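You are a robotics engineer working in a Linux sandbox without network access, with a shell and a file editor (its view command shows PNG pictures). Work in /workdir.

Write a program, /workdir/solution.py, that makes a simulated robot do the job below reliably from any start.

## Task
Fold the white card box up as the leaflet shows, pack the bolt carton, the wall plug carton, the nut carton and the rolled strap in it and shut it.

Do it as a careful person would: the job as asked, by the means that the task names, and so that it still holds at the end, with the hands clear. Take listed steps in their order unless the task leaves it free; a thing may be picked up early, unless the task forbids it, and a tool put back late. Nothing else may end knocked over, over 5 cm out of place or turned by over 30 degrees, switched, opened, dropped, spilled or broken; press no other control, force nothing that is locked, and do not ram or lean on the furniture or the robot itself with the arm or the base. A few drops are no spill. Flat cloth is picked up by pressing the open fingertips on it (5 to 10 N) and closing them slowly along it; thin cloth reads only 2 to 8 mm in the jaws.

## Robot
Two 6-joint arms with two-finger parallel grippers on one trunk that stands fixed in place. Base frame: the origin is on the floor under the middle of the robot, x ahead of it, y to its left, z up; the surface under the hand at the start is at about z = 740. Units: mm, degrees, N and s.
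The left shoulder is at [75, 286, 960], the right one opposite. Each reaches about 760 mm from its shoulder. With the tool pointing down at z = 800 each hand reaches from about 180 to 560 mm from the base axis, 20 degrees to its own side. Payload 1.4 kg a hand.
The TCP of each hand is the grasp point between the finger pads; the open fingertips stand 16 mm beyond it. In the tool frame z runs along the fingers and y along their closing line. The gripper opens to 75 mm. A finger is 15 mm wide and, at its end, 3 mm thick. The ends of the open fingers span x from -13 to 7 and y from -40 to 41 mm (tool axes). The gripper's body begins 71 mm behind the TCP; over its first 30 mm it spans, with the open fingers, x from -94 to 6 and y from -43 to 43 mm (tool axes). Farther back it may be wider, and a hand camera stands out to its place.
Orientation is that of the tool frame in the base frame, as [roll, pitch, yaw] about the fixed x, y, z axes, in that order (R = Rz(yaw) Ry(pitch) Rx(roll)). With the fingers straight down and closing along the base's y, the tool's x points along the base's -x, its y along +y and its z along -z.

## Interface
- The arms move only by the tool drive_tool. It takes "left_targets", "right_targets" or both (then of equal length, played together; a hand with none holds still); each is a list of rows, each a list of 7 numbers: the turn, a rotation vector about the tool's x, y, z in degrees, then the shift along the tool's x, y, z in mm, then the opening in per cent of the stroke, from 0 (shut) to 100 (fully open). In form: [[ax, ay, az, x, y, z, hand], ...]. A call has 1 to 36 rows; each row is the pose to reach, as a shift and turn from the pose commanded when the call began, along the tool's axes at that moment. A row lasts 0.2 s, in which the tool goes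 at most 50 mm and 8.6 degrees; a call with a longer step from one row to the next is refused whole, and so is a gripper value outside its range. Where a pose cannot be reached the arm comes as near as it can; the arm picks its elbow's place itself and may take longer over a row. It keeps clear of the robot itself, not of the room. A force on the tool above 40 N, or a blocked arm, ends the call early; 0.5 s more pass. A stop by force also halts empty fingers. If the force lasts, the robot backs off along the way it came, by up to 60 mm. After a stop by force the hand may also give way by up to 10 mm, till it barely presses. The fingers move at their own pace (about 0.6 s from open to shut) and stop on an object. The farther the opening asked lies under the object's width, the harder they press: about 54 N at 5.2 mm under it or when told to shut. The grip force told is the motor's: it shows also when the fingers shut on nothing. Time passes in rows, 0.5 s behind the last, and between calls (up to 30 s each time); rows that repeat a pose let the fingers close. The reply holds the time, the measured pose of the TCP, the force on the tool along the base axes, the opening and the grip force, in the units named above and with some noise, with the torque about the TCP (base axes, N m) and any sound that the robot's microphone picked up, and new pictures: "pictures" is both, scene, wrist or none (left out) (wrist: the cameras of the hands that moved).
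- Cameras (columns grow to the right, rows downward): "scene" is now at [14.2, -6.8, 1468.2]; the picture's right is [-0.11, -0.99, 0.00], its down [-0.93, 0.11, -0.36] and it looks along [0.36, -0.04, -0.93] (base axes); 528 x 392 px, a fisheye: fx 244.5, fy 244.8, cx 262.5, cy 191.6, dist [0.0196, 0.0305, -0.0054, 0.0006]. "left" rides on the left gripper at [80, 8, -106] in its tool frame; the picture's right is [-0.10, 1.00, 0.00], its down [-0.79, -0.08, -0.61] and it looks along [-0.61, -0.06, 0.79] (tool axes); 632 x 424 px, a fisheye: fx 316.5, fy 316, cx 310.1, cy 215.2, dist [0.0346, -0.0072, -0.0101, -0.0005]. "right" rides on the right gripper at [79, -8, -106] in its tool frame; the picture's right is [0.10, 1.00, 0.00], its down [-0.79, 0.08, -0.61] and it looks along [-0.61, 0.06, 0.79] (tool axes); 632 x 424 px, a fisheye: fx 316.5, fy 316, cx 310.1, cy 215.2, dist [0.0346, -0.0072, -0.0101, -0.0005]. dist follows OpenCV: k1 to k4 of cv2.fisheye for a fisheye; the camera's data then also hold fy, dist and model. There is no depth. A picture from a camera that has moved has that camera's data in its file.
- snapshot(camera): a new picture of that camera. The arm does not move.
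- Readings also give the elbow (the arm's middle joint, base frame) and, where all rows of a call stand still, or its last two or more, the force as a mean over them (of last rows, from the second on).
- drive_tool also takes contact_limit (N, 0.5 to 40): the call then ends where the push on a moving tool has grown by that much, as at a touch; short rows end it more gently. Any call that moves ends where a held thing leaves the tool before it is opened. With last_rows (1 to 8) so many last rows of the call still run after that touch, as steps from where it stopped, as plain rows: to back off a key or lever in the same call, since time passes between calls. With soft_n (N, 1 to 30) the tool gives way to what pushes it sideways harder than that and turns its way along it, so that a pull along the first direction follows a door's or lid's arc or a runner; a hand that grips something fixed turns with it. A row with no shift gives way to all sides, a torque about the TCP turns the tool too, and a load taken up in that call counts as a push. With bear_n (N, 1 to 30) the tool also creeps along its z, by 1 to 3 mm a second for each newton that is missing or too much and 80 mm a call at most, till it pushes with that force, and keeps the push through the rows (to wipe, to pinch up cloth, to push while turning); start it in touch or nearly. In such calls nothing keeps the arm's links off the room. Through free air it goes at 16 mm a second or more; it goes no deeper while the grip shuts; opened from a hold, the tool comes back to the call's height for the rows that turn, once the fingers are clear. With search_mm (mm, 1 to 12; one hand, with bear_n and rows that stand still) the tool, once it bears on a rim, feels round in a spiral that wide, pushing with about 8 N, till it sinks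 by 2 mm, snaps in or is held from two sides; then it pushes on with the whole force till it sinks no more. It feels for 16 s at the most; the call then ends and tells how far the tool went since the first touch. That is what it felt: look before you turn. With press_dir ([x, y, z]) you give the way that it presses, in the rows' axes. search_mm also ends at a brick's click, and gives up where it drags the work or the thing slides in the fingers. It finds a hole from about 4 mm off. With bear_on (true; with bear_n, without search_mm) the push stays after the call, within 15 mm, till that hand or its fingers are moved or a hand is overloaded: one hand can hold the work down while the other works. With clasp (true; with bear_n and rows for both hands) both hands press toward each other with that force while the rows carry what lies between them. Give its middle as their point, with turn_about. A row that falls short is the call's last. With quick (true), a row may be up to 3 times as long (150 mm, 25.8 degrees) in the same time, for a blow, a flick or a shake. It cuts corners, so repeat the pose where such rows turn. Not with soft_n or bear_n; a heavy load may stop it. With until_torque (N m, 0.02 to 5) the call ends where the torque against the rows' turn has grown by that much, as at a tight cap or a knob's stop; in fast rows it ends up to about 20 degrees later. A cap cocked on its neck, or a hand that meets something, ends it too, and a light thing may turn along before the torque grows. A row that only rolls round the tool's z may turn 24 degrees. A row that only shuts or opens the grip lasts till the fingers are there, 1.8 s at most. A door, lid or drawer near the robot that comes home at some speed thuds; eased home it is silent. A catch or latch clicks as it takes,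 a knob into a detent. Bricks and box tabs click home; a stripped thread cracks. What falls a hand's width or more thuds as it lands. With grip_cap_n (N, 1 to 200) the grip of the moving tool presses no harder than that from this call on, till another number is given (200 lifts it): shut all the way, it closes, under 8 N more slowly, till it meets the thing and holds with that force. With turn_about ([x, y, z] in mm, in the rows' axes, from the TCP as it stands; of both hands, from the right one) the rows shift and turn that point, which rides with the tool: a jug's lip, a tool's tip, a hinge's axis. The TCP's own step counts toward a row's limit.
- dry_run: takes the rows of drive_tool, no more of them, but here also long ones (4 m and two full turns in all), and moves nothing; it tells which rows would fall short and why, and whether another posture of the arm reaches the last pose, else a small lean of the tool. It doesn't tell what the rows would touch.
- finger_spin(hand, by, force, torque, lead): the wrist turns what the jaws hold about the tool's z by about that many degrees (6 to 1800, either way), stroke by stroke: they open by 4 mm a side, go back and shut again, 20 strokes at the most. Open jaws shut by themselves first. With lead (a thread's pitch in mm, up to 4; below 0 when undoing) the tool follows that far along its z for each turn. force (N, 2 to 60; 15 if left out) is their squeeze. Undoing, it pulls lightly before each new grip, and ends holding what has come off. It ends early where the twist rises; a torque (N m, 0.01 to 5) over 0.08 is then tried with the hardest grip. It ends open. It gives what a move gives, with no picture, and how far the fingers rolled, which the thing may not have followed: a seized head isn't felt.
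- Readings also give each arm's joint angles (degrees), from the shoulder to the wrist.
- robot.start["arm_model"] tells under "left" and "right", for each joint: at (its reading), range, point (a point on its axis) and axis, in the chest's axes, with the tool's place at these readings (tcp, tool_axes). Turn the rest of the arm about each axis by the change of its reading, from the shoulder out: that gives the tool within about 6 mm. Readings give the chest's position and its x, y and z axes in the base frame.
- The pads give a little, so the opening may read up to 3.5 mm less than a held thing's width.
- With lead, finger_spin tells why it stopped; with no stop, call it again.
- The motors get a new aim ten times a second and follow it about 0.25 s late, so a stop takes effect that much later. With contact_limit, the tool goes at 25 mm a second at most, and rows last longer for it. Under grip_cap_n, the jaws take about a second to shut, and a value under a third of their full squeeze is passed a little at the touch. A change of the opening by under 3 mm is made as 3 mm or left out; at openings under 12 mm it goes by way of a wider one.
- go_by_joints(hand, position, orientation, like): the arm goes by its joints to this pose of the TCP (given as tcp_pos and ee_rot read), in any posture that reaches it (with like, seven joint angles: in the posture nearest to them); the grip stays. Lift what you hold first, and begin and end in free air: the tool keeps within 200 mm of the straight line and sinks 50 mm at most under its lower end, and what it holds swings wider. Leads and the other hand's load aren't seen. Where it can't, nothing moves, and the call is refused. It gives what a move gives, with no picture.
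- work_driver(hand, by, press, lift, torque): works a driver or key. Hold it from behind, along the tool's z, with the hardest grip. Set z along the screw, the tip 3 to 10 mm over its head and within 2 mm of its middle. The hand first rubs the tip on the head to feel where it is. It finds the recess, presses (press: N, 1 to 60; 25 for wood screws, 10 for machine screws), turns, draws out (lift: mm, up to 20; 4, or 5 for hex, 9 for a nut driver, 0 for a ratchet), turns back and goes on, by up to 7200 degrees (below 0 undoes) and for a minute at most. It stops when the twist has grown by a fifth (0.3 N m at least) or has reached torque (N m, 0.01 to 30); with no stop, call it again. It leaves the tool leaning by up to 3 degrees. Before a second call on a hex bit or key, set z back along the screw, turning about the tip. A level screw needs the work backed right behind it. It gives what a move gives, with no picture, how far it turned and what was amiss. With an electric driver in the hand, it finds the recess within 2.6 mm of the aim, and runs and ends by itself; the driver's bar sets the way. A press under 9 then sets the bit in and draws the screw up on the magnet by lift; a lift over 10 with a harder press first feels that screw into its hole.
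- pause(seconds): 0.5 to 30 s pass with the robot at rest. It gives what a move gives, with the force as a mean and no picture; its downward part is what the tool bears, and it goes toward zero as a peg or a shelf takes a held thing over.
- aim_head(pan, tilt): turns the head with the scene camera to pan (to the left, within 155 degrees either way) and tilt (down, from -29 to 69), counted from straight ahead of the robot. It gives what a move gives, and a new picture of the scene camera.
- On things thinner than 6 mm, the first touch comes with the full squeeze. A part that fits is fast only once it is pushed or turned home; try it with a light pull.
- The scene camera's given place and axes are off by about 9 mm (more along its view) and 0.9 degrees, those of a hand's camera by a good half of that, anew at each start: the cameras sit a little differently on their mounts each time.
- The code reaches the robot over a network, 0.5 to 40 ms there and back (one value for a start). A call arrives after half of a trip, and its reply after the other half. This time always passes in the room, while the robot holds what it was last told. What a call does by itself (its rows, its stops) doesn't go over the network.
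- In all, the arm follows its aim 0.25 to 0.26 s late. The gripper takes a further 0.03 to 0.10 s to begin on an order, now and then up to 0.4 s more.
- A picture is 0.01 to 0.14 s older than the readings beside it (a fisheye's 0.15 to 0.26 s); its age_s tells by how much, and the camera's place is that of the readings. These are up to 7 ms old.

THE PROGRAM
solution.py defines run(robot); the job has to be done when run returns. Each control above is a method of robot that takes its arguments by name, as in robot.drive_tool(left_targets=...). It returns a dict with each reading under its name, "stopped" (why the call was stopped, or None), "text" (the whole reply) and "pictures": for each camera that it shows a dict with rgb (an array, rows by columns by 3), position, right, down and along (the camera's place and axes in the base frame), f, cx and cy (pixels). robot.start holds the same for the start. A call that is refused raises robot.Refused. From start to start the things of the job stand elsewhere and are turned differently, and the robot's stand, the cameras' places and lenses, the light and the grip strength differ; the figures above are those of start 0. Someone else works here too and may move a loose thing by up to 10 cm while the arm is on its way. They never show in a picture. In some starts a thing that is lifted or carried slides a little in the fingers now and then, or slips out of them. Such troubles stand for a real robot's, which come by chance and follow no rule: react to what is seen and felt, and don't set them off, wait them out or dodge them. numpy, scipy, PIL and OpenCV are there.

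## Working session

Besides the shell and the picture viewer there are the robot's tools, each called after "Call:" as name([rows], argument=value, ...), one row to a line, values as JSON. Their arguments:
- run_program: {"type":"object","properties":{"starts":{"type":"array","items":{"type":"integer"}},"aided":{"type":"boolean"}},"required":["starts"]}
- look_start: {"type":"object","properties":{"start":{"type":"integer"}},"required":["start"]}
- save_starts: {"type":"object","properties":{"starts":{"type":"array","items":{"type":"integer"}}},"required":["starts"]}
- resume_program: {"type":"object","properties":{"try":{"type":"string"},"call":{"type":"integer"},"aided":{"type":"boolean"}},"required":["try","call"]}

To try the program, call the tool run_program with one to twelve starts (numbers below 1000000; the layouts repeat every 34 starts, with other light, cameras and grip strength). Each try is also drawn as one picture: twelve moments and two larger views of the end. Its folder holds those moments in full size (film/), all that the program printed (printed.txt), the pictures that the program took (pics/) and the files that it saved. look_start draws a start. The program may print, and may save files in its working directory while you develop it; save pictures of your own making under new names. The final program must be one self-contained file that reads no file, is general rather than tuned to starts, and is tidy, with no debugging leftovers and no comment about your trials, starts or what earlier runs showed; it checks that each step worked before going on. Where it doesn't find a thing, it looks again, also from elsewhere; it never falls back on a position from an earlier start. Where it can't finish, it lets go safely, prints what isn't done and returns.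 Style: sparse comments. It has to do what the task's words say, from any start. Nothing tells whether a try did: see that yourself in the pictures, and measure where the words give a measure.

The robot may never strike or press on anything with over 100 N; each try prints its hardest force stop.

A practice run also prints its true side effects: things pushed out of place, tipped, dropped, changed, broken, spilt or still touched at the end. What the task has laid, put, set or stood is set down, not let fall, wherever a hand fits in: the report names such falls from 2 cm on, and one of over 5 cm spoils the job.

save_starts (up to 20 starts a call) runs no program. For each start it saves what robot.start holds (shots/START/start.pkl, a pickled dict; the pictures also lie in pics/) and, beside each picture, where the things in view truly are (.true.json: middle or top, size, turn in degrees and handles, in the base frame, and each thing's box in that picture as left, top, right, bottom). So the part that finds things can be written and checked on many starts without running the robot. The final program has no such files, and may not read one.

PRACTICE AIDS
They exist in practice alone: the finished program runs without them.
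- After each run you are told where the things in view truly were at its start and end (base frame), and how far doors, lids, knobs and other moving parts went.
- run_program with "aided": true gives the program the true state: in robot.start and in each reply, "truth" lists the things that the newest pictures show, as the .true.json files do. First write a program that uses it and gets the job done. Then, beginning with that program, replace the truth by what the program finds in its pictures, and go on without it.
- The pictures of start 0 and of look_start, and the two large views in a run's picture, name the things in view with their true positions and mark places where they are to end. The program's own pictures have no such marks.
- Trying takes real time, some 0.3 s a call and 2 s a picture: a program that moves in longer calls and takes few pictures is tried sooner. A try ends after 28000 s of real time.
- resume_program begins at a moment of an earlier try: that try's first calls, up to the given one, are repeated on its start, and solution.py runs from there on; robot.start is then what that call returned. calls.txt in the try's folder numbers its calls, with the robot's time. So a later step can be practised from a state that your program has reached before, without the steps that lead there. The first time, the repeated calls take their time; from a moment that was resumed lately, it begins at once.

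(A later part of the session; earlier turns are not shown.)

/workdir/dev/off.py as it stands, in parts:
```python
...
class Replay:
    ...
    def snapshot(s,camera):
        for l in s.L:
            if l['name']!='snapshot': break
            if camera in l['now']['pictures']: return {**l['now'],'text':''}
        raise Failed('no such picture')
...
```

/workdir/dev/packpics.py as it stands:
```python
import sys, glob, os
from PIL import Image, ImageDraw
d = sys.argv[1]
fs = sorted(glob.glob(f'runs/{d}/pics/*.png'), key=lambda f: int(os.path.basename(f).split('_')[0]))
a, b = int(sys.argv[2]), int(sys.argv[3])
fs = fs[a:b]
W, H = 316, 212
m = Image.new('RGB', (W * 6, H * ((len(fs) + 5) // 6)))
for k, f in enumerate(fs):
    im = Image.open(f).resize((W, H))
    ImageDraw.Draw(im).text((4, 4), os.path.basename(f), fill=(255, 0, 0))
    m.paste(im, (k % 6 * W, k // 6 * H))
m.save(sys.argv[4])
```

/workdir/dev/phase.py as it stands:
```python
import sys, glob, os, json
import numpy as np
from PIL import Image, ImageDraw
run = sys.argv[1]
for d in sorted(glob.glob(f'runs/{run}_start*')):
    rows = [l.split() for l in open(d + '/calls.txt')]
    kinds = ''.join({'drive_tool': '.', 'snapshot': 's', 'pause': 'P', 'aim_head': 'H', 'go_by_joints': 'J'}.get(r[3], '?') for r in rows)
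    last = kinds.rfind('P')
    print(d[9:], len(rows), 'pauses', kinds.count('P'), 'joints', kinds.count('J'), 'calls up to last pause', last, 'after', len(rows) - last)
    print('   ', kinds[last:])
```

Call:
run_program(starts=[798898,210158,117102,410390,862492,345218,36128,557283,684377,641064,582654], aided=false)

```text
start 798898: the program ran to its end; ended at 876 s after 399 calls; force stops 0; side effects: none; picture: runs/119_start798898/film.png
truly, at the start (base frame, mm): white card box middle [452.0, 74.0, 741.0], turned -4.0 degrees; bolt carton middle [624.0, -226.0, 763.0], turned -79.0 degrees; white card box inside top [453.0, 76.0, 743.0], turned -4.0 degrees; wall plug carton middle [557.0, -260.0, 763.0], turned -79.0 degrees; nut carton middle [476.0, -225.0, 763.0], turned -79.0 degrees; rolled strap middle [431.0, -311.0, 763.0], turned -79.0 degrees; white card box left side middle [325.0, 84.0, 741.0], turned to 0.0 degrees (shut 90.0, open 0.0); white card box left back ear middle [332.0, 186.0, 741.0], turned to 0.0 degrees (shut 90.0, open 0.0); white card box left front ear middle [318.0, -19.0, 741.0], turned to -0.0 degrees (shut 90.0, open 0.0); fittings board middle [522.0, -247.0, 746.0], turned -79.0 degrees; white card box back wall middle [460.0, 178.0, 741.0], turned to -0.0 degrees (shut 90.0, open 0.0); white card box front wall middle [445.0, -29.0, 741.0], turned to -0.0 degrees (shut 90.0, open 0.0); white card box inner wall middle [441.0, -88.0, 741.0], turned to -0.0 degrees (shut 90.0, open 0.0); wax tin middle [420.0, -415.0, 761.0], turned -90.0 degrees; white card box wall top middle [443.0, -58.0, 741.0], turned to -0.0 degrees (shut 90.0, open 0.0); white card box left lid wing middle [350.0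, 287.0, 741.0], turned to 0.0 degrees (shut 90.0, open 0.0)
truly, at the end (base frame, mm): wax pad middle [380.0, -488.0, 750.0], turned -90.0 degrees; wax tin lid middle [420.0, -560.0, 746.0], turned -90.0 degrees; wax tin middle [420.0, -415.0, 761.0], turned -90.0 degrees; white card box back wall middle [408.0, 247.0, 768.0], turned to 88.7 degrees (shut 90.0, open 0.0); duster middle [620.0, -496.0, 762.0], its own corners [[696.0, -574.0, 741.0], [727.0, -462.0, 743.0], [573.0, -438.0, 741.0], [548.0, -629.0, 741.0]], 28% lying open; white card box left lid wing middle [317.0, 165.0, 771.0], turned to 88.0 degrees (shut 90.0, open 0.0); white card box lid middle [414.0, 176.0, 792.0], turned to 93.5 degrees (shut 90.0, open 0.0); white card box left side middle [313.0, 161.0, 768.0], turned to 89.6 degrees (shut 90.0, open 0.0); fittings board middle [522.0, -247.0, 746.0], turned -79.0 degrees; white card box right side middle [516.0, 179.0, 768.0], turned to 89.6 degrees (shut 90.0, open 0.0)
truly, parts that move: white card box left side turns from 90 (shut) to 0 (open) degrees: 0 at the start, 0 to 139.5 on the way, 89.6 at the end; white card box left back ear turns from 90 (shut) to 0 (open) degrees: 0 at the start, -10.1 to 152.3 on the way, 90.9 at the end; white card box left front ear turns from 90 (shut) to 0 (open) degrees: -0 at the start, -10.1 to 151.9 on the way, 89.6 at the end; white card box back wall turns from 90 (shut) to 0 (open) degrees: -0 at the start, -1.4 to 90.5 on the way, 88.7 at the end; white card box front wall turns from 90 (shut) to 0 (open) degrees: -0 at the start, -4.5 to 90.5 on the way, 89.5 at the end; white card box inner wall turns from 90 (shut) to 0 (open) degrees: -0 at the start, -0.1 to 109.6 on the way, 93.7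 at the end; white card box wall top turns from 90 (shut) to 0 (open) degrees: -0 at the start, -0.2 to 97 on the way, 85.5 at the end; white card box left lid wing turns from 90 (shut) to 0 (open) degrees: 0 at the start, 0 to 145.1 on the way, 88 at the end

start 210158: the program ran to its end; ended at 807 s after 377 calls; force stops 0; side effects: none; picture: runs/119_start210158/film.png
truly, at the start (base frame, mm): white card box middle [415.0, 117.0, 741.0], turned 2.0 degrees; bolt carton middle [552.0, -265.0, 763.0], turned -107.0 degrees; white card box inside top [414.0, 119.0, 743.0], turned 2.0 degrees; wall plug carton middle [476.0, -264.0, 763.0], turned -107.0 degrees; nut carton middle [422.0, -195.0, 763.0], turned -107.0 degrees; rolled strap middle [342.0, -250.0, 763.0], turned -107.0 degrees; white card box left side middle [287.0, 112.0, 741.0], turned to 0.0 degrees (shut 90.0, open 0.0); wax tin lid middle [370.0, -560.0, 746.0], turned -90.0 degrees; white card box left front ear middle [291.0, 9.0, 741.0], turned to -0.0 degrees (shut 90.0, open 0.0); wax pad middle [330.0, -488.0, 750.0], turned -90.0 degrees; white card box front wall middle [419.0, 14.0, 741.0], turned to -0.0 degrees (shut 90.0, open 0.0); white card box left back ear middle [282.0, 214.0, 741.0], turned to 0.0 degrees (shut 90.0, open 0.0); white card box wall top middle [420.0, -16.0, 741.0], turned to -0.0 degrees (shut 90.0, open 0.0); white card box inner wall middle [422.0, -45.0, 741.0], turned to -0.0 degrees (shut 90.0, open 0.0); white card box back wall middle [410.0, 221.0, 741.0], turned to -0.0 degrees (shut 90.0, open 0.0); wax tin middle [370.0, -415.0, 761.0], turned -90.0 degrees
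truly, at the end (base frame, mm): wax pad middle [330.0, -488.0, 750.0], turned -90.0 degrees; wax tin lid middle [370.0, -560.0, 746.0], turned -90.0 degrees; wax tin middle [370.0, -415.0, 761.0], turned -90.0 degrees; white card box back wall middle [390.0, 249.0, 768.0], turned to 88.4 degrees (shut 90.0, open 0.0); duster middle [570.0, -496.0, 762.0], its own corners [[646.0, -574.0, 741.0], [677.0, -462.0, 743.0], [523.0, -438.0, 741.0], [498.0, -629.0, 741.0]], 28% lying open; fittings board middle [451.0, -235.0, 746.0], turned -107.0 degrees; white card box left lid wing middle [300.0, 166.0, 773.0], turned to 88.0 degrees (shut 90.0, open 0.0); white card box lid middle [397.0, 178.0, 793.0], turned to 92.7 degrees (shut 90.0, open 0.0); white card box left side middle [296.0, 162.0, 768.0], turned to 89.4 degrees (shut 90.0, open 0.0); white card box right side middle [499.0, 182.0, 768.0], turned to 89.4 degrees (shut 90.0, open 0.0)
truly, parts that move: white card box left side turns from 90 (shut) to 0 (open) degrees: 0 at the start, 0 to 139.5 on the way, 89.4 at the end; white card box left front ear turns from 90 (shut) to 0 (open) degrees: -0 at the start, -10 to 151.9 on the way, 89.6 at the end; white card box front wall turns from 90 (shut) to 0 (open) degrees: -0 at the start, -4 to 90.5 on the way, 89.5 at the end; white card box left back ear turns from 90 (shut) to 0 (open) degrees: 0 at the start, -9.9 to 151.4 on the way, 90.1 at the end; white card box wall top turns from 90 (shut) to 0 (open) degrees: -0 at the start, -0.1 to 97.2 on the way, 86.9 at the end; white card box inner wall turns from 90 (shut) to 0 (open) degrees: -0 at the start, -0 to 109.6 on the way, 92.3 at the end; white card box back wall turns from 90 (shut) to 0 (open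) degrees: -0 at the start, -1.3 to 90.5 on the way, 88.4 at the end; white card box lid flap turns from 90 (shut) to 0 (open) degrees: 0 at the start, -13.1 to 105.1 on the way, 87.2 at the end

start 117102: the program ran to its end; ended at 896 s after 417 calls; force stops 0; side effects: none; picture: runs/119_start117102/film.png
truly, at the start (base frame, mm): white card box middle [445.0, 88.0, 741.0], turned -9.0 degrees; bolt carton middle [628.0, -236.0, 763.0], turned -100.0 degrees; white card box inside top [445.0, 90.0, 743.0], turned -9.0 degrees; wall plug carton middle [553.0, -243.0, 763.0], turned -100.0 degrees; nut carton middle [490.0, -182.0, 763.0], turned -100.0 degrees; rolled strap middle [417.0, -246.0, 763.0], turned -100.0 degrees; white card box left side middle [318.0, 107.0, 741.0], turned to -0.0 degrees (shut 90.0, open 0.0); white card box left front ear middle [303.0, 5.0, 741.0], turned to -0.0 degrees (shut 90.0, open 0.0); white card box left back ear middle [333.0, 208.0, 741.0], turned to 0.0 degrees (shut 90.0, open 0.0); white card box front wall middle [429.0, -14.0, 741.0], turned to -0.0 degrees (shut 90.0, open 0.0); white card box back wall middle [460.0, 190.0, 741.0], turned to -0.0 degrees (shut 90.0, open 0.0); white card box wall top middle [425.0, -44.0, 741.0], turned to -0.0 degrees (shut 90.0, open 0.0); white card box inner wall middle [421.0, -73.0, 741.0], turned to -0.0 degrees (shut 90.0, open 0.0); white card box left lid wing middle [359.0, 308.0, 741.0], turned to 0.0 degrees (shut 90.0, open 0.0); white card box lid middle [475.0, 287.0, 741.0], turned to 0.0 degrees (shut 90.0, open 0.0); white card box right side middle [571.0, 69.0, 741.0], turned to 0.0 degrees (shut 90.0, open 0.0)
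truly, at the end (base frame, mm): wax pad middle [380.0, -488.0, 750.0], turned -90.0 degrees; wax tin lid middle [420.0, -560.0, 746.0], turned -90.0 degrees; wax tin middle [420.0, -415.0, 761.0], turned -90.0 degrees; white card box back wall middle [416.0, 232.0, 768.0], turned to 88.5 degrees (shut 90.0, open 0.0); white card box left lid wing middle [323.0, 153.0, 773.0], turned to 88.0 degrees (shut 90.0, open 0.0); white card box lid middle [420.0, 161.0, 793.0], turned to 92.6 degrees (shut 90.0, open 0.0); white card box left side middle [319.0, 149.0, 768.0], turned to 89.4 degrees (shut 90.0, open 0.0); duster middle [620.0, -496.0, 762.0], its own corners [[696.0, -574.0, 741.0], [727.0, -462.0, 743.0], [573.0, -438.0, 741.0], [548.0, -629.0, 741.0]], 28% lying open; white card box right side middle [522.0, 160.0, 768.0], turned to 89.4 degrees (shut 90.0, open 0.0); fittings board middle [525.0, -218.0, 746.0], turned -100.0 degrees
truly, parts that move: white card box left side turns from 90 (shut) to 0 (open) degrees: -0 at the start, -0 to 137 on the way, 89.4 at the end; white card box left front ear turns from 90 (shut) to 0 (open) degrees: -0 at the start, -4.9 to 151.5 on the way, 89.6 at the end; white card box left back ear turns from 90 (shut) to 0 (open) degrees: 0 at the start, -4.9 to 151.7 on the way, 90.4 at the end; white card box front wall turns from 90 (shut) to 0 (open) degrees: -0 at the start, -6.5 to 90.5 on the way, 89.5 at the end; white card box back wall turns from 90 (shut) to 0 (open) degrees: -0 at the start, -1.3 to 90.5 on the way, 88.5 at the end; white card box wall top turns from 90 (shut) to 0 (open) degrees: -0 at the start, -0 to 97.1 on the way, 86.4 at the end; white card box inner wall turns from 90 (shut) to 0 (open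) degrees: -0 at the start, -1.4 to 109 on the way, 92.8 at the end; white card box left lid wing turns from 90 (shut) to 0 (open) degrees: 0 at the start, 0 to 145.1 on the way, 88 at the end

start 410390: the program ran to its end; ended at 891 s after 410 calls; force stops 0; side effects: none; picture: runs/119_start410390/film.png
truly, at the start (base frame, mm): white card box middle [343.0, 126.0, 741.0], turned 8.0 degrees; bolt carton middle [501.0, -151.0, 763.0], turned -82.0 degrees; white card box inside top [342.0, 127.0, 743.0], turned 8.0 degrees; wall plug carton middle [431.0, -182.0, 763.0], turned -82.0 degrees; nut carton middle [353.0, -143.0, 763.0], turned -82.0 degrees; rolled strap middle [303.0, -226.0, 763.0], turned -82.0 degrees; fittings board middle [397.0, -167.0, 746.0], turned -82.0 degrees; white card box left front ear middle [231.0, 6.0, 741.0], turned to -0.0 degrees (shut 90.0, open 0.0); white card box left side middle [216.0, 107.0, 741.0], turned to -0.0 degrees (shut 90.0, open 0.0); white card box front wall middle [357.0, 24.0, 741.0], turned to -0.0 degrees (shut 90.0, open 0.0); wax tin middle [320.0, -365.0, 761.0], turned -90.0 degrees; white card box wall top middle [362.0, -6.0, 741.0], turned to -0.0 degrees (shut 90.0, open 0.0); white card box inner wall middle [366.0, -35.0, 741.0], turned to -0.0 degrees (shut 90.0, open 0.0); white card box left back ear middle [201.0, 209.0, 741.0], turned to 0.0 degrees (shut 90.0, open 0.0); white card box back wall middle [328.0, 228.0, 741.0], turned to -0.0 degrees (shut 90.0, open 0.0); white card box right front ear middle [484.0, 43.0, 741.0], turned to -0.0 degrees (shut 90.0, open 0.0)
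truly, at the end (base frame, mm): wax tin lid middle [320.0, -510.0, 746.0], turned -90.0 degrees; wax pad middle [280.0, -438.0, 750.0], turned -90.0 degrees; wax tin middle [320.0, -365.0, 761.0], turned -90.0 degrees; duster middle [520.0, -446.0, 762.0], its own corners [[596.0, -524.0, 741.0], [627.0, -412.0, 743.0], [473.0, -388.0, 741.0], [448.0, -579.0, 741.0]], 28% lying open; white card box back wall middle [404.0, 245.0, 768.0], turned to 88.5 degrees (shut 90.0, open 0.0); white card box left lid wing middle [313.0, 163.0, 772.0], turned to 88.0 degrees (shut 90.0, open 0.0); white card box lid middle [410.0, 174.0, 792.0], turned to 93.2 degrees (shut 90.0, open 0.0); white card box left side middle [309.0, 159.0, 768.0], turned to 89.5 degrees (shut 90.0, open 0.0); fittings board middle [397.0, -167.0, 746.0], turned -82.0 degrees; white card box right side middle [512.0, 177.0, 768.0], turned to 89.5 degrees (shut 90.0, open 0.0)
truly, parts that move: white card box left front ear turns from 90 (shut) to 0 (open) degrees: -0 at the start, -6.9 to 151.8 on the way, 89.6 at the end; white card box left side turns from 90 (shut) to 0 (open) degrees: -0 at the start, -0 to 138 on the way, 89.5 at the end; white card box front wall turns from 90 (shut) to 0 (open) degrees: -0 at the start, -2.6 to 90.4 on the way, 89.5 at the end; white card box wall top turns from 90 (shut) to 0 (open) degrees: -0 at the start, -0.3 to 97.1 on the way, 85.5 at the end; white card box inner wall turns from 90 (shut) to 0 (open) degrees: -0 at the start, -0 to 110.5 on the way, 93.7 at the end; white card box left back ear turns from 90 (shut) to 0 (open) degrees: 0 at the start, -6.9 to 153.4 on the way, 90.4 at the end; white card box back wall turns from 90 (shut) to 0 (open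) degrees: -0 at the start, -1.3 to 90.5 on the way, 88.5 at the end; white card box right front ear turns from 90 (shut) to 0 (open) degrees: -0 at the start, -16.1 to 151.3 on the way, 89.6 at the end

start 862492: the program ran to its end; ended at 838 s after 388 calls; force stops 0; side effects: none; picture: runs/119_start862492/film.png
truly, at the start (base frame, mm): white card box middle [433.0, 188.0, 741.0], turned -3.0 degrees; bolt carton middle [385.0, -138.0, 763.0], turned 90.0 degrees; white card box inside top [433.0, 190.0, 743.0], turned -3.0 degrees; wall plug carton middle [457.0, -118.0, 763.0], turned 90.0 degrees; nut carton middle [530.0, -168.0, 763.0], turned 90.0 degrees; rolled strap middle [590.0, -92.0, 763.0], turned 90.0 degrees; fittings board middle [490.0, -138.0, 746.0], turned 90.0 degrees; wax tin middle [370.0, -315.0, 761.0], turned -90.0 degrees; white card box left side middle [305.0, 195.0, 741.0], turned to 0.0 degrees (shut 90.0, open 0.0); white card box left front ear middle [300.0, 92.0, 741.0], turned to -0.0 degrees (shut 90.0, open 0.0); white card box inner wall middle [425.0, 26.0, 741.0], turned to -0.0 degrees (shut 90.0, open 0.0); white card box left back ear middle [310.0, 297.0, 741.0], turned to 0.0 degrees (shut 90.0, open 0.0); wax pad middle [330.0, -388.0, 750.0], turned -90.0 degrees; white card box front wall middle [428.0, 85.0, 741.0], turned to -0.0 degrees (shut 90.0, open 0.0); white card box wall top middle [426.0, 55.0, 741.0], turned to -0.0 degrees (shut 90.0, open 0.0); white card box back wall middle [438.0, 291.0, 741.0], turned to -0.0 degrees (shut 90.0, open 0.0)
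truly, at the end (base frame, mm): wax tin lid middle [370.0, -460.0, 746.0], turned -90.0 degrees; wax pad middle [330.0, -388.0, 750.0], turned -90.0 degrees; wax tin middle [370.0, -315.0, 761.0], turned -90.0 degrees; white card box back wall middle [404.0, 250.0, 768.0], turned to 88.4 degrees (shut 90.0, open 0.0); duster middle [570.0, -396.0, 762.0], its own corners [[646.0, -474.0, 741.0], [677.0, -362.0, 743.0], [523.0, -338.0, 741.0], [498.0, -529.0, 741.0]], 28% lying open; white card box left lid wing middle [314.0, 168.0, 771.0], turned to 88.1 degrees (shut 90.0, open 0.0); white card box lid middle [411.0, 180.0, 791.0], turned to 94.2 degrees (shut 90.0, open 0.0); white card box left side middle [311.0, 163.0, 768.0], turned to 89.7 degrees (shut 90.0, open 0.0); white card box right side middle [513.0, 183.0, 768.0], turned to 89.7 degrees (shut 90.0, open 0.0)
truly, parts that move: white card box left side turns from 90 (shut) to 0 (open) degrees: 0 at the start, 0 to 138.1 on the way, 89.7 at the end; white card box left front ear turns from 90 (shut) to 0 (open) degrees: -0 at the start, -7 to 151.8 on the way, 89.6 at the end; white card box inner wall turns from 90 (shut) to 0 (open) degrees: -0 at the start, -0 to 109.7 on the way, 93.4 at the end; white card box left back ear turns from 90 (shut) to 0 (open) degrees: 0 at the start, -7 to 151.9 on the way, 90.4 at the end; white card box front wall turns from 90 (shut) to 0 (open) degrees: -0 at the start, -3.8 to 90.5 on the way, 89.5 at the end; white card box wall top turns from 90 (shut) to 0 (open) degrees: -0 at the start, -0.2 to 97 on the way, 85.9 at the end; white card box back wall turns from 90 (shut) to 0 (open) degrees: -0 at the start, -1.3 to 90.5 on the way, 88.4 at the end;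 white card box left lid wing turns from 90 (shut) to 0 (open) degrees: 0 at the start, 0 to 144.6 on the way, 88.1 at the end

start 345218: the program ran to its end; ended at 926 s after 443 calls; force stops 0; side effects: none; picture: runs/119_start345218/film.png
truly, at the start (base frame, mm): white card box middle [516.0, -6.0, 741.0], turned 20.0 degrees; bolt carton middle [696.0, -264.0, 763.0], turned -77.0 degrees; white card box inside top [515.0, -4.0, 743.0], turned 20.0 degrees; wall plug carton middle [630.0, -300.0, 763.0], turned -77.0 degrees; nut carton middle [548.0, -268.0, 763.0], turned -77.0 degrees; rolled strap middle [506.0, -354.0, 763.0], turned -77.0 degrees; white card box left back ear middle [360.0, 47.0, 741.0], turned to 0.0 degrees (shut 90.0, open 0.0); white card box left lid wing middle [336.0, 147.0, 741.0], turned to 0.0 degrees (shut 90.0, open 0.0); white card box left side middle [395.0, -49.0, 741.0], turned to 0.0 degrees (shut 90.0, open 0.0); wax pad middle [430.0, -538.0, 750.0], turned -90.0 degrees; white card box back wall middle [480.0, 91.0, 741.0], turned to -0.0 degrees (shut 90.0, open 0.0); wax tin lid middle [470.0, -610.0, 746.0], turned -90.0 degrees; white card box lid middle [447.0, 184.0, 741.0], turned to -0.0 degrees (shut 90.0, open 0.0); white card box left front ear middle [431.0, -146.0, 741.0], turned to -0.0 degrees (shut 90.0, open 0.0); wax tin middle [470.0, -465.0, 761.0], turned -90.0 degrees; white card box lid flap middle [415.0, 271.0, 741.0], turned to 0.0 degrees (shut 90.0, open 0.0)
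truly, at the end (base frame, mm): wax pad middle [430.0, -538.0, 750.0], turned -90.0 degrees; wax tin middle [470.0, -465.0, 761.0], turned -90.0 degrees; wax tin lid middle [470.0, -610.0, 746.0], turned -90.0 degrees; white card box back wall middle [460.0, 250.0, 768.0], turned to 88.4 degrees (shut 90.0, open 0.0); white card box left lid wing middle [367.0, 171.0, 771.0], turned to 88.0 degrees (shut 90.0, open 0.0); white card box left side middle [364.0, 166.0, 768.0], turned to 89.6 degrees (shut 90.0, open 0.0); white card box lid middle [465.0, 179.0, 792.0], turned to 93.9 degrees (shut 90.0, open 0.0); fittings board middle [594.0, -288.0, 746.0], turned -77.0 degrees; duster middle [670.0, -546.0, 762.0], its own corners [[746.0, -624.0, 741.0], [777.0, -512.0, 743.0], [623.0, -488.0, 741.0], [598.0, -679.0, 741.0]], 28% lying open
truly, parts that move: white card box left back ear turns from 90 (shut) to 0 (open) degrees: 0 at the start, -8.8 to 152.1 on the way, 90.4 at the end; white card box left lid wing turns from 90 (shut) to 0 (open) degrees: 0 at the start, -0.3 to 145.4 on the way, 88 at the end; white card box left side turns from 90 (shut) to 0 (open) degrees: 0 at the start, 0 to 138.9 on the way, 89.6 at the end; white card box back wall turns from 90 (shut) to 0 (open) degrees: -0 at the start, -1.3 to 90.5 on the way, 88.4 at the end; white card box lid turns from 90 (shut) to 0 (open) degrees: -0 at the start, -3.6 to 93.9 on the way, 93.9 at the end; white card box left front ear turns from 90 (shut) to 0 (open) degrees: -0 at the start, -8.8 to 151.4 on the way, 89.6 at the end; white card box lid flap turns from 90 (shut) to 0 (open) degrees: 0 at the start, -13.9 to 109.9 on the way, 86 at the end; white card box right lid wing turns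 from 90 (shut) to 0 (open) degrees: 0 at the start, -1.1 to 147.1 on the way, 88 at the end

start 36128: the program ran to its end; ended at 888 s after 410 calls; force stops 0; side effects: none; picture: runs/119_start36128/film.png
truly, at the start (base frame, mm): white card box middle [447.0, 210.0, 741.0], turned -4.0 degrees; bolt carton middle [502.0, -140.0, 763.0], turned 87.0 degrees; white card box inside top [447.0, 212.0, 743.0], turned -4.0 degrees; wall plug carton middle [576.0, -125.0, 763.0], turned 87.0 degrees; nut carton middle [645.0, -179.0, 763.0], turned 87.0 degrees; rolled strap middle [710.0, -108.0, 763.0], turned 87.0 degrees; white card box left front ear middle [312.0, 117.0, 741.0], turned to -0.0 degrees (shut 90.0, open 0.0); white card box left side middle [319.0, 219.0, 741.0], turned to -0.0 degrees (shut 90.0, open 0.0); white card box front wall middle [440.0, 107.0, 741.0], turned to -0.0 degrees (shut 90.0, open 0.0); white card box wall top middle [438.0, 78.0, 741.0], turned to -0.0 degrees (shut 90.0, open 0.0); wax tin middle [420.0, -315.0, 761.0], turned -90.0 degrees; white card box inner wall middle [436.0, 48.0, 741.0], turned to -0.0 degrees (shut 90.0, open 0.0); white card box left back ear middle [326.0, 321.0, 741.0], turned to 0.0 degrees (shut 90.0, open 0.0); wax pad middle [380.0, -388.0, 750.0], turned -90.0 degrees; white card box back wall middle [454.0, 313.0, 741.0], turned to -0.0 degrees (shut 90.0, open 0.0); fittings board middle [607.0, -147.0, 746.0], turned 87.0 degrees
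truly, at the end (base frame, mm): wax tin lid middle [420.0, -460.0, 746.0], turned -90.0 degrees; wax pad middle [380.0, -388.0, 750.0], turned -90.0 degrees; wax tin middle [420.0, -315.0, 761.0], turned -90.0 degrees; white card box back wall middle [407.0, 248.0, 768.0], turned to 87.7 degrees (shut 90.0, open 0.0); white card box left lid wing middle [317.0, 165.0, 773.0], turned to 88.0 degrees (shut 90.0, open 0.0); white card box lid middle [414.0, 178.0, 793.0], turned to 93.2 degrees (shut 90.0, open 0.0); white card box left side middle [313.0, 161.0, 768.0], turned to 89.4 degrees (shut 90.0, open 0.0); duster middle [620.0, -396.0, 762.0], its own corners [[696.0, -474.0, 741.0], [727.0, -362.0, 743.0], [573.0, -338.0, 741.0], [548.0, -529.0, 741.0]], 28% lying open; white card box right side middle [516.0, 181.0, 768.0], turned to 89.4 degrees (shut 90.0, open 0.0)
truly, parts that move: white card box left front ear turns from 90 (shut) to 0 (open) degrees: -0 at the start, -3.7 to 151.5 on the way, 89.6 at the end; white card box left side turns from 90 (shut) to 0 (open) degrees: -0 at the start, -0 to 136.4 on the way, 89.4 at the end; white card box front wall turns from 90 (shut) to 0 (open) degrees: -0 at the start, -4.2 to 90.5 on the way, 89.5 at the end; white card box wall top turns from 90 (shut) to 0 (open) degrees: -0 at the start, -0.3 to 96.2 on the way, 85 at the end; white card box inner wall turns from 90 (shut) to 0 (open) degrees: -0 at the start, -1.6 to 109.2 on the way, 94.2 at the end; white card box left back ear turns from 90 (shut) to 0 (open) degrees: 0 at the start, -3.7 to 152 on the way, 89.7 at the end; white card box back wall turns from 90 (shut) to 0 (open) degrees: -0 at the start, -1.3 to 90.5 on the way, 87.7 at the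 end; white card box left lid wing turns from 90 (shut) to 0 (open) degrees: 0 at the start, 0 to 144.6 on the way, 88 at the end

start 557283: the program ran to its end; ended at 2497 s after 1162 calls; force stops 0; side effects: none; picture: runs/119_start557283/film.png
truly, at the start (base frame, mm): white card box middle [379.0, 165.0, 741.0], turned -2.0 degrees; bolt carton middle [469.0, -197.0, 763.0], turned 101.0 degrees; white card box inside top [379.0, 167.0, 743.0], turned -2.0 degrees; wall plug carton middle [536.0, -163.0, 763.0], turned 101.0 degrees; nut carton middle [617.0, -198.0, 763.0], turned 101.0 degrees; rolled strap middle [662.0, -113.0, 763.0], turned 101.0 degrees; white card box front wall middle [376.0, 62.0, 741.0], turned to -0.0 degrees (shut 90.0, open 0.0); white card box back wall middle [381.0, 268.0, 741.0], turned to -0.0 degrees (shut 90.0, open 0.0); white card box left side middle [251.0, 168.0, 741.0], turned to -0.0 degrees (shut 90.0, open 0.0); white card box wall top middle [375.0, 32.0, 741.0], turned to -0.0 degrees (shut 90.0, open 0.0); white card box right side middle [507.0, 162.0, 741.0], turned to 0.0 degrees (shut 90.0, open 0.0); white card box left front ear middle [248.0, 66.0, 741.0], turned to -0.0 degrees (shut 90.0, open 0.0); white card box left back ear middle [253.0, 271.0, 741.0], turned to 0.0 degrees (shut 90.0, open 0.0); wax tin lid middle [370.0, -460.0, 746.0], turned -90.0 degrees; wax pad middle [330.0, -388.0, 750.0], turned -90.0 degrees; white card box inner wall middle [374.0, 3.0, 741.0], turned to -0.0 degrees (shut 90.0, open 0.0)
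truly, at the end (base frame, mm): white card box middle [360.0, 88.0, 741.0], turned 38.0 degrees; bolt carton middle [387.0, 80.0, 761.0], turned -141.0 degrees; white card box inside top [359.0, 89.0, 743.0], turned 38.0 degrees; wall plug carton middle [310.0, 85.0, 754.0], turned 38.0 degrees; nut carton middle [362.0, 126.0, 754.0], turned -142.0 degrees; rolled strap middle [455.0, -275.0, 763.0], turned 100.0 degrees; wax tin lid middle [370.0, -460.0, 746.0], turned -90.0 degrees; wax pad middle [330.0, -388.0, 750.0], turned -90.0 degrees; white card box right lid wing middle [348.0, 266.0, 843.0], turned to 85.1 degrees (shut 90.0, open 0.0); white card box lid flap middle [240.0, 243.0, 907.0], turned to 57.8 degrees (shut 90.0, open 0.0); wax tin middle [370.0, -315.0, 761.0], turned -90.0 degrees; white card box lid middle [260.0, 217.0, 828.0], turned to 22.3 degrees (shut 90.0, open 0.0); duster middle [570.0, -396.0, 762.0], its own corners [[646.0, -474.0, 741.0], [677.0, -362.0, 743.0], [523.0, -338.0, 741.0], [498.0, -529.0, 741.0]], 28% lying open; white card box right back ear middle [372.0, 191.0, 769.0], turned to 87.4 degrees (shut 90.0, open 0.0); white card box back wall middle [299.0, 167.0, 756.0], turned to 32.4 degrees (shut 90.0, open 0.0); white card box left lid wing middle [191.0, 145.0, 843.0], turned to 83.6 degrees (shut 90.0, open 0.0)
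truly, parts that move: white card box front wall turns from 90 (shut) to 0 (open) degrees: -0 at the start, -4.7 to 90.6 on the way, 89.5 at the end; white card box back wall turns from 90 (shut) to 0 (open) degrees: -0 at the start, -1.4 to 40 on the way, 32.4 at the end; white card box left side turns from 90 (shut) to 0 (open) degrees: -0 at the start, -0 to 138.6 on the way, 88.9 at the end; white card box wall top turns from 90 (shut) to 0 (open) degrees: -0 at the start, -0.3 to 90.8 on the way, 80.4 at the end; white card box right side turns from 90 (shut) to 0 (open) degrees: 0 at the start, 0 to 141 on the way, 88.9 at the end; white card box left front ear turns from 90 (shut) to 0 (open) degrees: -0 at the start, -8.1 to 151.4 on the way, 89.6 at the end; white card box left back ear turns from 90 (shut) to 0 (open) degrees: 0 at the start, -8 to 152.3 on the way, 88.1 at the end; white card box inner wall turns from 90 (shut) to 0 (open) degrees: -0 at the start, -0 to 110.8 on the way, 98.7 at the end
Stopped: the rolled strap is not in the box. Not done: packing, shutting the lid, sliding the box in from the bench's edge.

start 684377: the program ran to its end; ended at 951 s after 436 calls; force stops 0; side effects: none; picture: runs/119_start684377/film.png
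truly, at the start (base frame, mm): white card box middle [475.0, 208.0, 741.0], turned 3.0 degrees; bolt carton middle [412.0, -141.0, 763.0], turned 97.0 degrees; white card box inside top [475.0, 210.0, 743.0], turned 3.0 degrees; wall plug carton middle [482.0, -113.0, 763.0], turned 97.0 degrees; nut carton middle [560.0, -153.0, 763.0], turned 97.0 degrees; rolled strap middle [611.0, -71.0, 763.0], turned 97.0 degrees; white card box left front ear middle [351.0, 100.0, 741.0], turned to -0.0 degrees (shut 90.0, open 0.0); wax tin middle [420.0, -315.0, 761.0], turned -90.0 degrees; white card box left side middle [347.0, 202.0, 741.0], turned to 0.0 degrees (shut 90.0, open 0.0); fittings board middle [516.0, -129.0, 746.0], turned 97.0 degrees; white card box front wall middle [479.0, 105.0, 741.0], turned to -0.0 degrees (shut 90.0, open 0.0); white card box wall top middle [480.0, 75.0, 741.0], turned to -0.0 degrees (shut 90.0, open 0.0); wax pad middle [380.0, -388.0, 750.0], turned -90.0 degrees; white card box left back ear middle [342.0, 305.0, 741.0], turned to 0.0 degrees (shut 90.0, open 0.0); white card box inner wall middle [482.0, 46.0, 741.0], turned to 0.0 degrees (shut 90.0, open 0.0); white card box back wall middle [470.0, 311.0, 741.0], turned to -0.0 degrees (shut 90.0, open 0.0)
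truly, at the end (base frame, mm): wax tin lid middle [420.0, -460.0, 746.0], turned -90.0 degrees; wax pad middle [380.0, -388.0, 750.0], turned -90.0 degrees; wax tin middle [420.0, -315.0, 761.0], turned -90.0 degrees; white card box back wall middle [408.0, 242.0, 768.0], turned to 88.5 degrees (shut 90.0, open 0.0); white card box left lid wing middle [317.0, 159.0, 773.0], turned to 88.0 degrees (shut 90.0, open 0.0); white card box lid middle [414.0, 171.0, 794.0], turned to 92.1 degrees (shut 90.0, open 0.0); white card box left side middle [313.0, 155.0, 768.0], turned to 89.3 degrees (shut 90.0, open 0.0); duster middle [620.0, -396.0, 762.0], its own corners [[696.0, -474.0, 741.0], [727.0, -362.0, 743.0], [573.0, -338.0, 741.0], [548.0, -529.0, 741.0]], 28% lying open; white card box right side middle [516.0, 174.0, 768.0], turned to 89.3 degrees (shut 90.0, open 0.0)
truly, parts that move: white card box left front ear turns from 90 (shut) to 0 (open) degrees: -0 at the start, -12.1 to 151.8 on the way, 89.6 at the end; white card box left side turns from 90 (shut) to 0 (open) degrees: 0 at the start, 0 to 140.5 on the way, 89.3 at the end; white card box front wall turns from 90 (shut) to 0 (open) degrees: -0 at the start, -3.2 to 90.7 on the way, 89.5 at the end; white card box wall top turns from 90 (shut) to 0 (open) degrees: -0 at the start, -0 to 97.1 on the way, 85.9 at the end; white card box left back ear turns from 90 (shut) to 0 (open) degrees: 0 at the start, -12 to 152.4 on the way, 89.9 at the end; white card box inner wall turns from 90 (shut) to 0 (open) degrees: 0 at the start, -1.3 to 109.2 on the way, 93.3 at the end; white card box back wall turns from 90 (shut) to 0 (open) degrees: -0 at the start, -1.4 to 90.5 on the way, 88.5 at the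 end; white card box left lid wing turns from 90 (shut) to 0 (open) degrees: 0 at the start, 0 to 145 on the way, 88 at the end

start 641064: the program ran to its end; ended at 908 s after 425 calls; force stops 0; side effects: none; picture: runs/119_start641064/film.png
truly, at the start (base frame, mm): white card box middle [488.0, 113.0, 741.0], turned 12.0 degrees; bolt carton middle [652.0, -263.0, 763.0], turned -101.0 degrees; white card box inside top [488.0, 115.0, 743.0], turned 12.0 degrees; wall plug carton middle [577.0, -269.0, 763.0], turned -101.0 degrees; nut carton middle [515.0, -206.0, 763.0], turned -101.0 degrees; rolled strap middle [441.0, -268.0, 763.0], turned -101.0 degrees; wax pad middle [430.0, -488.0, 750.0], turned -90.0 degrees; white card box left side middle [363.0, 87.0, 741.0], turned to -0.0 degrees (shut 90.0, open 0.0); wax tin lid middle [470.0, -560.0, 746.0], turned -90.0 degrees; white card box left front ear middle [384.0, -13.0, 741.0], turned to -0.0 degrees (shut 90.0, open 0.0); white card box left back ear middle [342.0, 188.0, 741.0], turned to 0.0 degrees (shut 90.0, open 0.0); wax tin middle [470.0, -415.0, 761.0], turned -90.0 degrees; white card box front wall middle [509.0, 12.0, 741.0], turned to -0.0 degrees (shut 90.0, open 0.0); white card box wall top middle [515.0, -17.0, 741.0], turned to -0.0 degrees (shut 90.0, open 0.0); white card box left lid wing middle [332.0, 290.0, 741.0], turned to 0.0 degrees (shut 90.0, open 0.0); white card box inner wall middle [521.0, -46.0, 741.0], turned to -0.0 degrees (shut 90.0, open 0.0)
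truly, at the end (base frame, mm): white card box middle [462.0, 178.0, 741.0], turned 5.0 degrees; wax pad middle [430.0, -488.0, 750.0], turned -90.0 degrees; wax tin lid middle [470.0, -560.0, 746.0], turned -90.0 degrees; wax tin middle [470.0, -415.0, 761.0], turned -90.0 degrees; white card box left back ear middle [383.0, 244.0, 768.0], turned to 89.8 degrees (shut 90.0, open 0.0); white card box back wall middle [455.0, 255.0, 768.0], turned to 87.8 degrees (shut 90.0, open 0.0); white card box left lid wing middle [365.0, 173.0, 773.0], turned to 88.0 degrees (shut 90.0, open 0.0); white card box left side middle [361.0, 169.0, 768.0], turned to 89.4 degrees (shut 90.0, open 0.0); duster middle [670.0, -496.0, 762.0], its own corners [[746.0, -574.0, 741.0], [777.0, -462.0, 743.0], [623.0, -438.0, 741.0], [598.0, -629.0, 741.0]], 28% lying open; white card box lid middle [462.0, 185.0, 793.0], turned to 93.0 degrees (shut 90.0, open 0.0); fittings board middle [549.0, -243.0, 746.0], turned -101.0 degrees
truly, parts that move: white card box left side turns from 90 (shut) to 0 (open) degrees: -0 at the start, -0 to 137.1 on the way, 89.4 at the end; white card box left front ear turns from 90 (shut) to 0 (open) degrees: -0 at the start, -5.1 to 151.6 on the way, 89.6 at the end; white card box left back ear turns from 90 (shut) to 0 (open) degrees: 0 at the start, -5.1 to 151.7 on the way, 89.8 at the end; white card box front wall turns from 90 (shut) to 0 (open) degrees: -0 at the start, -3.9 to 91.3 on the way, 89.5 at the end; white card box wall top turns from 90 (shut) to 0 (open) degrees: -0 at the start, -0.2 to 92.8 on the way, 83.3 at the end; white card box left lid wing turns from 90 (shut) to 0 (open) degrees: 0 at the start, 0 to 146 on the way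, 88 at the end; white card box inner wall turns from 90 (shut) to 0 (open) degrees: -0 at the start, -1.6 to 109.7 on the way, 95.9 at the end; white card box lid flap turns from 90 (shut) to 0 (open) degrees: 0 at the start, -7.8 to 106.4 on the way, 86.8 at the end

start 582654: the program ran to its end; ended at 865 s after 401 calls; force stops 0; side effects: none; picture: runs/119_start582654/film.png
truly, at the start (base frame, mm): white card box middle [336.0, 129.0, 741.0], turned 0.0 degrees; bolt carton middle [488.0, -203.0, 763.0], turned -98.0 degrees; white card box inside top [336.0, 131.0, 743.0], turned 0.0 degrees; wall plug carton middle [413.0, -212.0, 763.0], turned -98.0 degrees; nut carton middle [349.0, -152.0, 763.0], turned -98.0 degrees; rolled strap middle [277.0, -218.0, 763.0], turned -98.0 degrees; fittings board middle [384.0, -187.0, 746.0], turned -98.0 degrees; white card box left front ear middle [207.0, 28.0, 741.0], turned to -0.0 degrees (shut 90.0, open 0.0); white card box front wall middle [335.0, 26.0, 741.0], turned to -0.0 degrees (shut 90.0, open 0.0); white card box wall top middle [335.0, -4.0, 741.0], turned to -0.0 degrees (shut 90.0, open 0.0); white card box inner wall middle [335.0, -33.0, 741.0], turned to -0.0 degrees (shut 90.0, open 0.0); white card box left side middle [208.0, 131.0, 741.0], turned to -0.0 degrees (shut 90.0, open 0.0); wax tin middle [320.0, -365.0, 761.0], turned -90.0 degrees; white card box right front ear middle [463.0, 26.0, 741.0], turned to -0.0 degrees (shut 90.0, open 0.0); white card box left back ear middle [209.0, 233.0, 741.0], turned to 0.0 degrees (shut 90.0, open 0.0); white card box back wall middle [337.0, 233.0, 741.0], turned to -0.0 degrees (shut 90.0, open 0.0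)
truly, at the end (base frame, mm): wax tin lid middle [320.0, -510.0, 746.0], turned -90.0 degrees; wax pad middle [280.0, -438.0, 750.0], turned -90.0 degrees; wax tin middle [320.0, -365.0, 761.0], turned -90.0 degrees; duster middle [520.0, -446.0, 762.0], its own corners [[596.0, -524.0, 741.0], [627.0, -412.0, 743.0], [473.0, -388.0, 741.0], [448.0, -579.0, 741.0]], 28% lying open; white card box back wall middle [397.0, 258.0, 768.0], turned to 87.9 degrees (shut 90.0, open 0.0); white card box left lid wing middle [308.0, 174.0, 773.0], turned to 88.0 degrees (shut 90.0, open 0.0); fittings board middle [384.0, -188.0, 746.0], turned -98.0 degrees; white card box lid middle [405.0, 187.0, 794.0], turned to 92.8 degrees (shut 90.0, open 0.0); white card box left side middle [304.0, 170.0, 768.0], turned to 89.4 degrees (shut 90.0, open 0.0); white card box right side middle [507.0, 191.0, 768.0], turned to 89.4 degrees (shut 90.0, open 0.0)
truly, parts that move: white card box left front ear turns from 90 (shut) to 0 (open) degrees: -0 at the start, -12.7 to 151.6 on the way, 89.6 at the end; white card box front wall turns from 90 (shut) to 0 (open) degrees: -0 at the start, -4.2 to 90.5 on the way, 89.5 at the end; white card box wall top turns from 90 (shut) to 0 (open) degrees: -0 at the start, -0.1 to 96.5 on the way, 86.7 at the end; white card box inner wall turns from 90 (shut) to 0 (open) degrees: -0 at the start, -0 to 109.3 on the way, 92.5 at the end; white card box left side turns from 90 (shut) to 0 (open) degrees: -0 at the start, -0 to 140.8 on the way, 89.4 at the end; white card box right front ear turns from 90 (shut) to 0 (open) degrees: -0 at the start, -15.3 to 151.7 on the way, 89.6 at the end; white card box left back ear turns from 90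 (shut) to 0 (open) degrees: 0 at the start, -12.7 to 151.6 on the way, 89.8 at the end; white card box back wall turns from 90 (shut) to 0 (open) degrees: -0 at the start, -1.3 to 90.5 on the way, 87.9 at the end
```

```bash
cd /workdir && python3 dev/phase.py 119 | grep -A1 557283 | cut -c1-420; python3 - <<'E'
import glob, os
fs = sorted(glob.glob('/workdir/runs/119_start557283/pics/*.png'), key=lambda f: int(os.path.basename(f).split('_')[0]))
names=[os.path.basename(f) for f in fs]
print(len(names)); print([(i,n[:-4]) for i,n in enumerate(names) if 320<int(n.split('_')[0])<430])
E
```

```text
start557283 1162 pauses 22 joints 54 calls up to last pause 275 after 887
    P...ss....sss.ssss.s.....s....s.s.....s....s.s.....ss.s.....s....s.s.....ss.s....s.s....s.......s.Js....s.......s.Js....s.......s.Js....s.......s.Js....s.......s.Js....s.......s.J.J.s.....sss.s.s....s.......s.Js....s.......s.Js....s.......s.Js....s.......s.Js....s.......s.Js....s.......s.Js....s.......s.Js....s.......s.J.J.s.....sss.s.s....s.......s.Js....s.......s.Js....s.......s.Js....s.......s.Js....s.......s.
272
[(83, '321_left'), (84, '322_scene'), (85, '327_right'), (86, '328_scene'), (87, '329_scene'), (88, '331_scene'), (89, '332_scene'), (90, '333_scene'), (91, '334_scene'), (92, '336_right'), (93, '342_right'), (94, '347_right'), (95, '350_right'), (96, '356_right'), (97, '361_right'), (98, '364_right'), (99, '370_right'), (100, '371_right'), (101, '373_right'), (102, '379_right'), (103, '385_right'), (104, '387_right'), (105, '393_right'), (106, '394_right'), (107, '396_right'), (108, '401_right'), (109, '403_right'), (110, '409_right'), (111, '417_right'), (112, '420_right'), (113, '426_right')]
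```

```bash
cd /workdir && sed -i 's/W, H = 316, 212/W, H = 474, 318/; s/\* 6/* 4/; s/+ 5) \/\/ 6/+ 3) \/\/ 4/; s/k % 6/k % 4/; s/k \/\/ 6/k \/\/ 4/' dev/packpics.py && python3 dev/packpics.py 119_start557283 92 112 pics/a.png
```

```text
(no output)
```

View /workdir/pics/a.png

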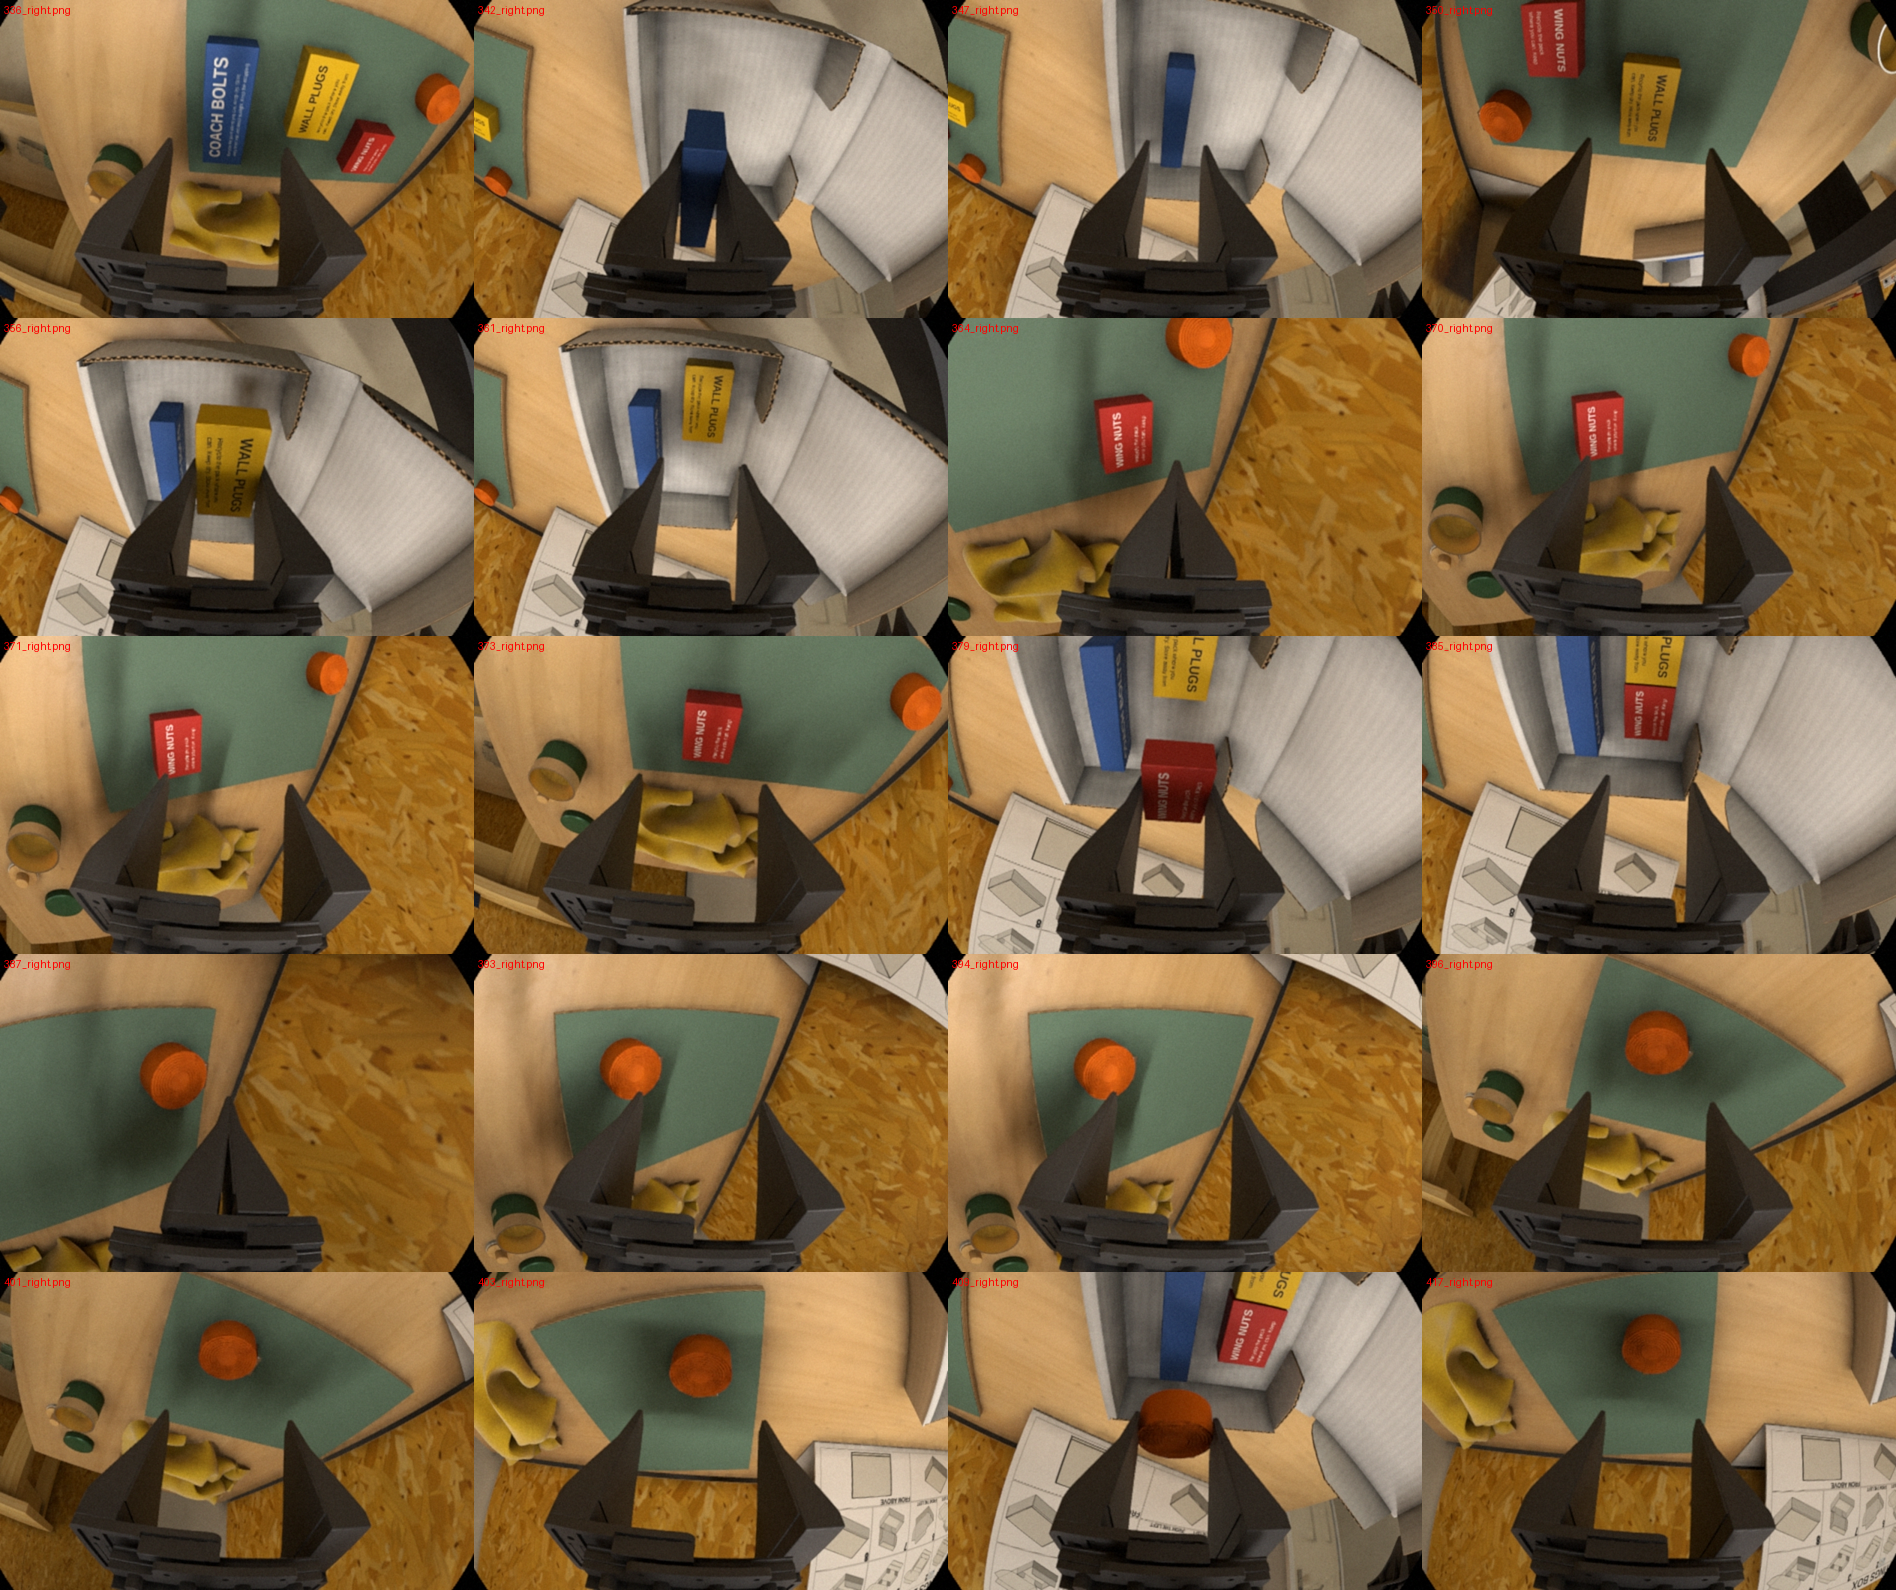

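```bash
cd /workdir && sed -n 293,303p runs/119_start557283/calls.txt && cat > solution.py <<'E'
def run(robot):
    s = robot.start
    print(s['text'][:900])
    r = robot.snapshot(camera='right')
    print([(t.get('name'), t) for t in r.get('truth', []) if 'bolt' in str(t)][:1] if isinstance(r.get('truth'), list) else str(r.get('truth'))[:600])
E
```

```text
293 625.8 s snapshot
294 630.1 s drive_tool
295 630.1 s snapshot
296 633.9 s drive_tool
297 635.9 s drive_tool
298 637.0 s drive_tool
299 644.8 s drive_tool
300 646.6 s drive_tool
301 646.6 s snapshot
302 650.6 s drive_tool
303 652.4 s drive_tool
```

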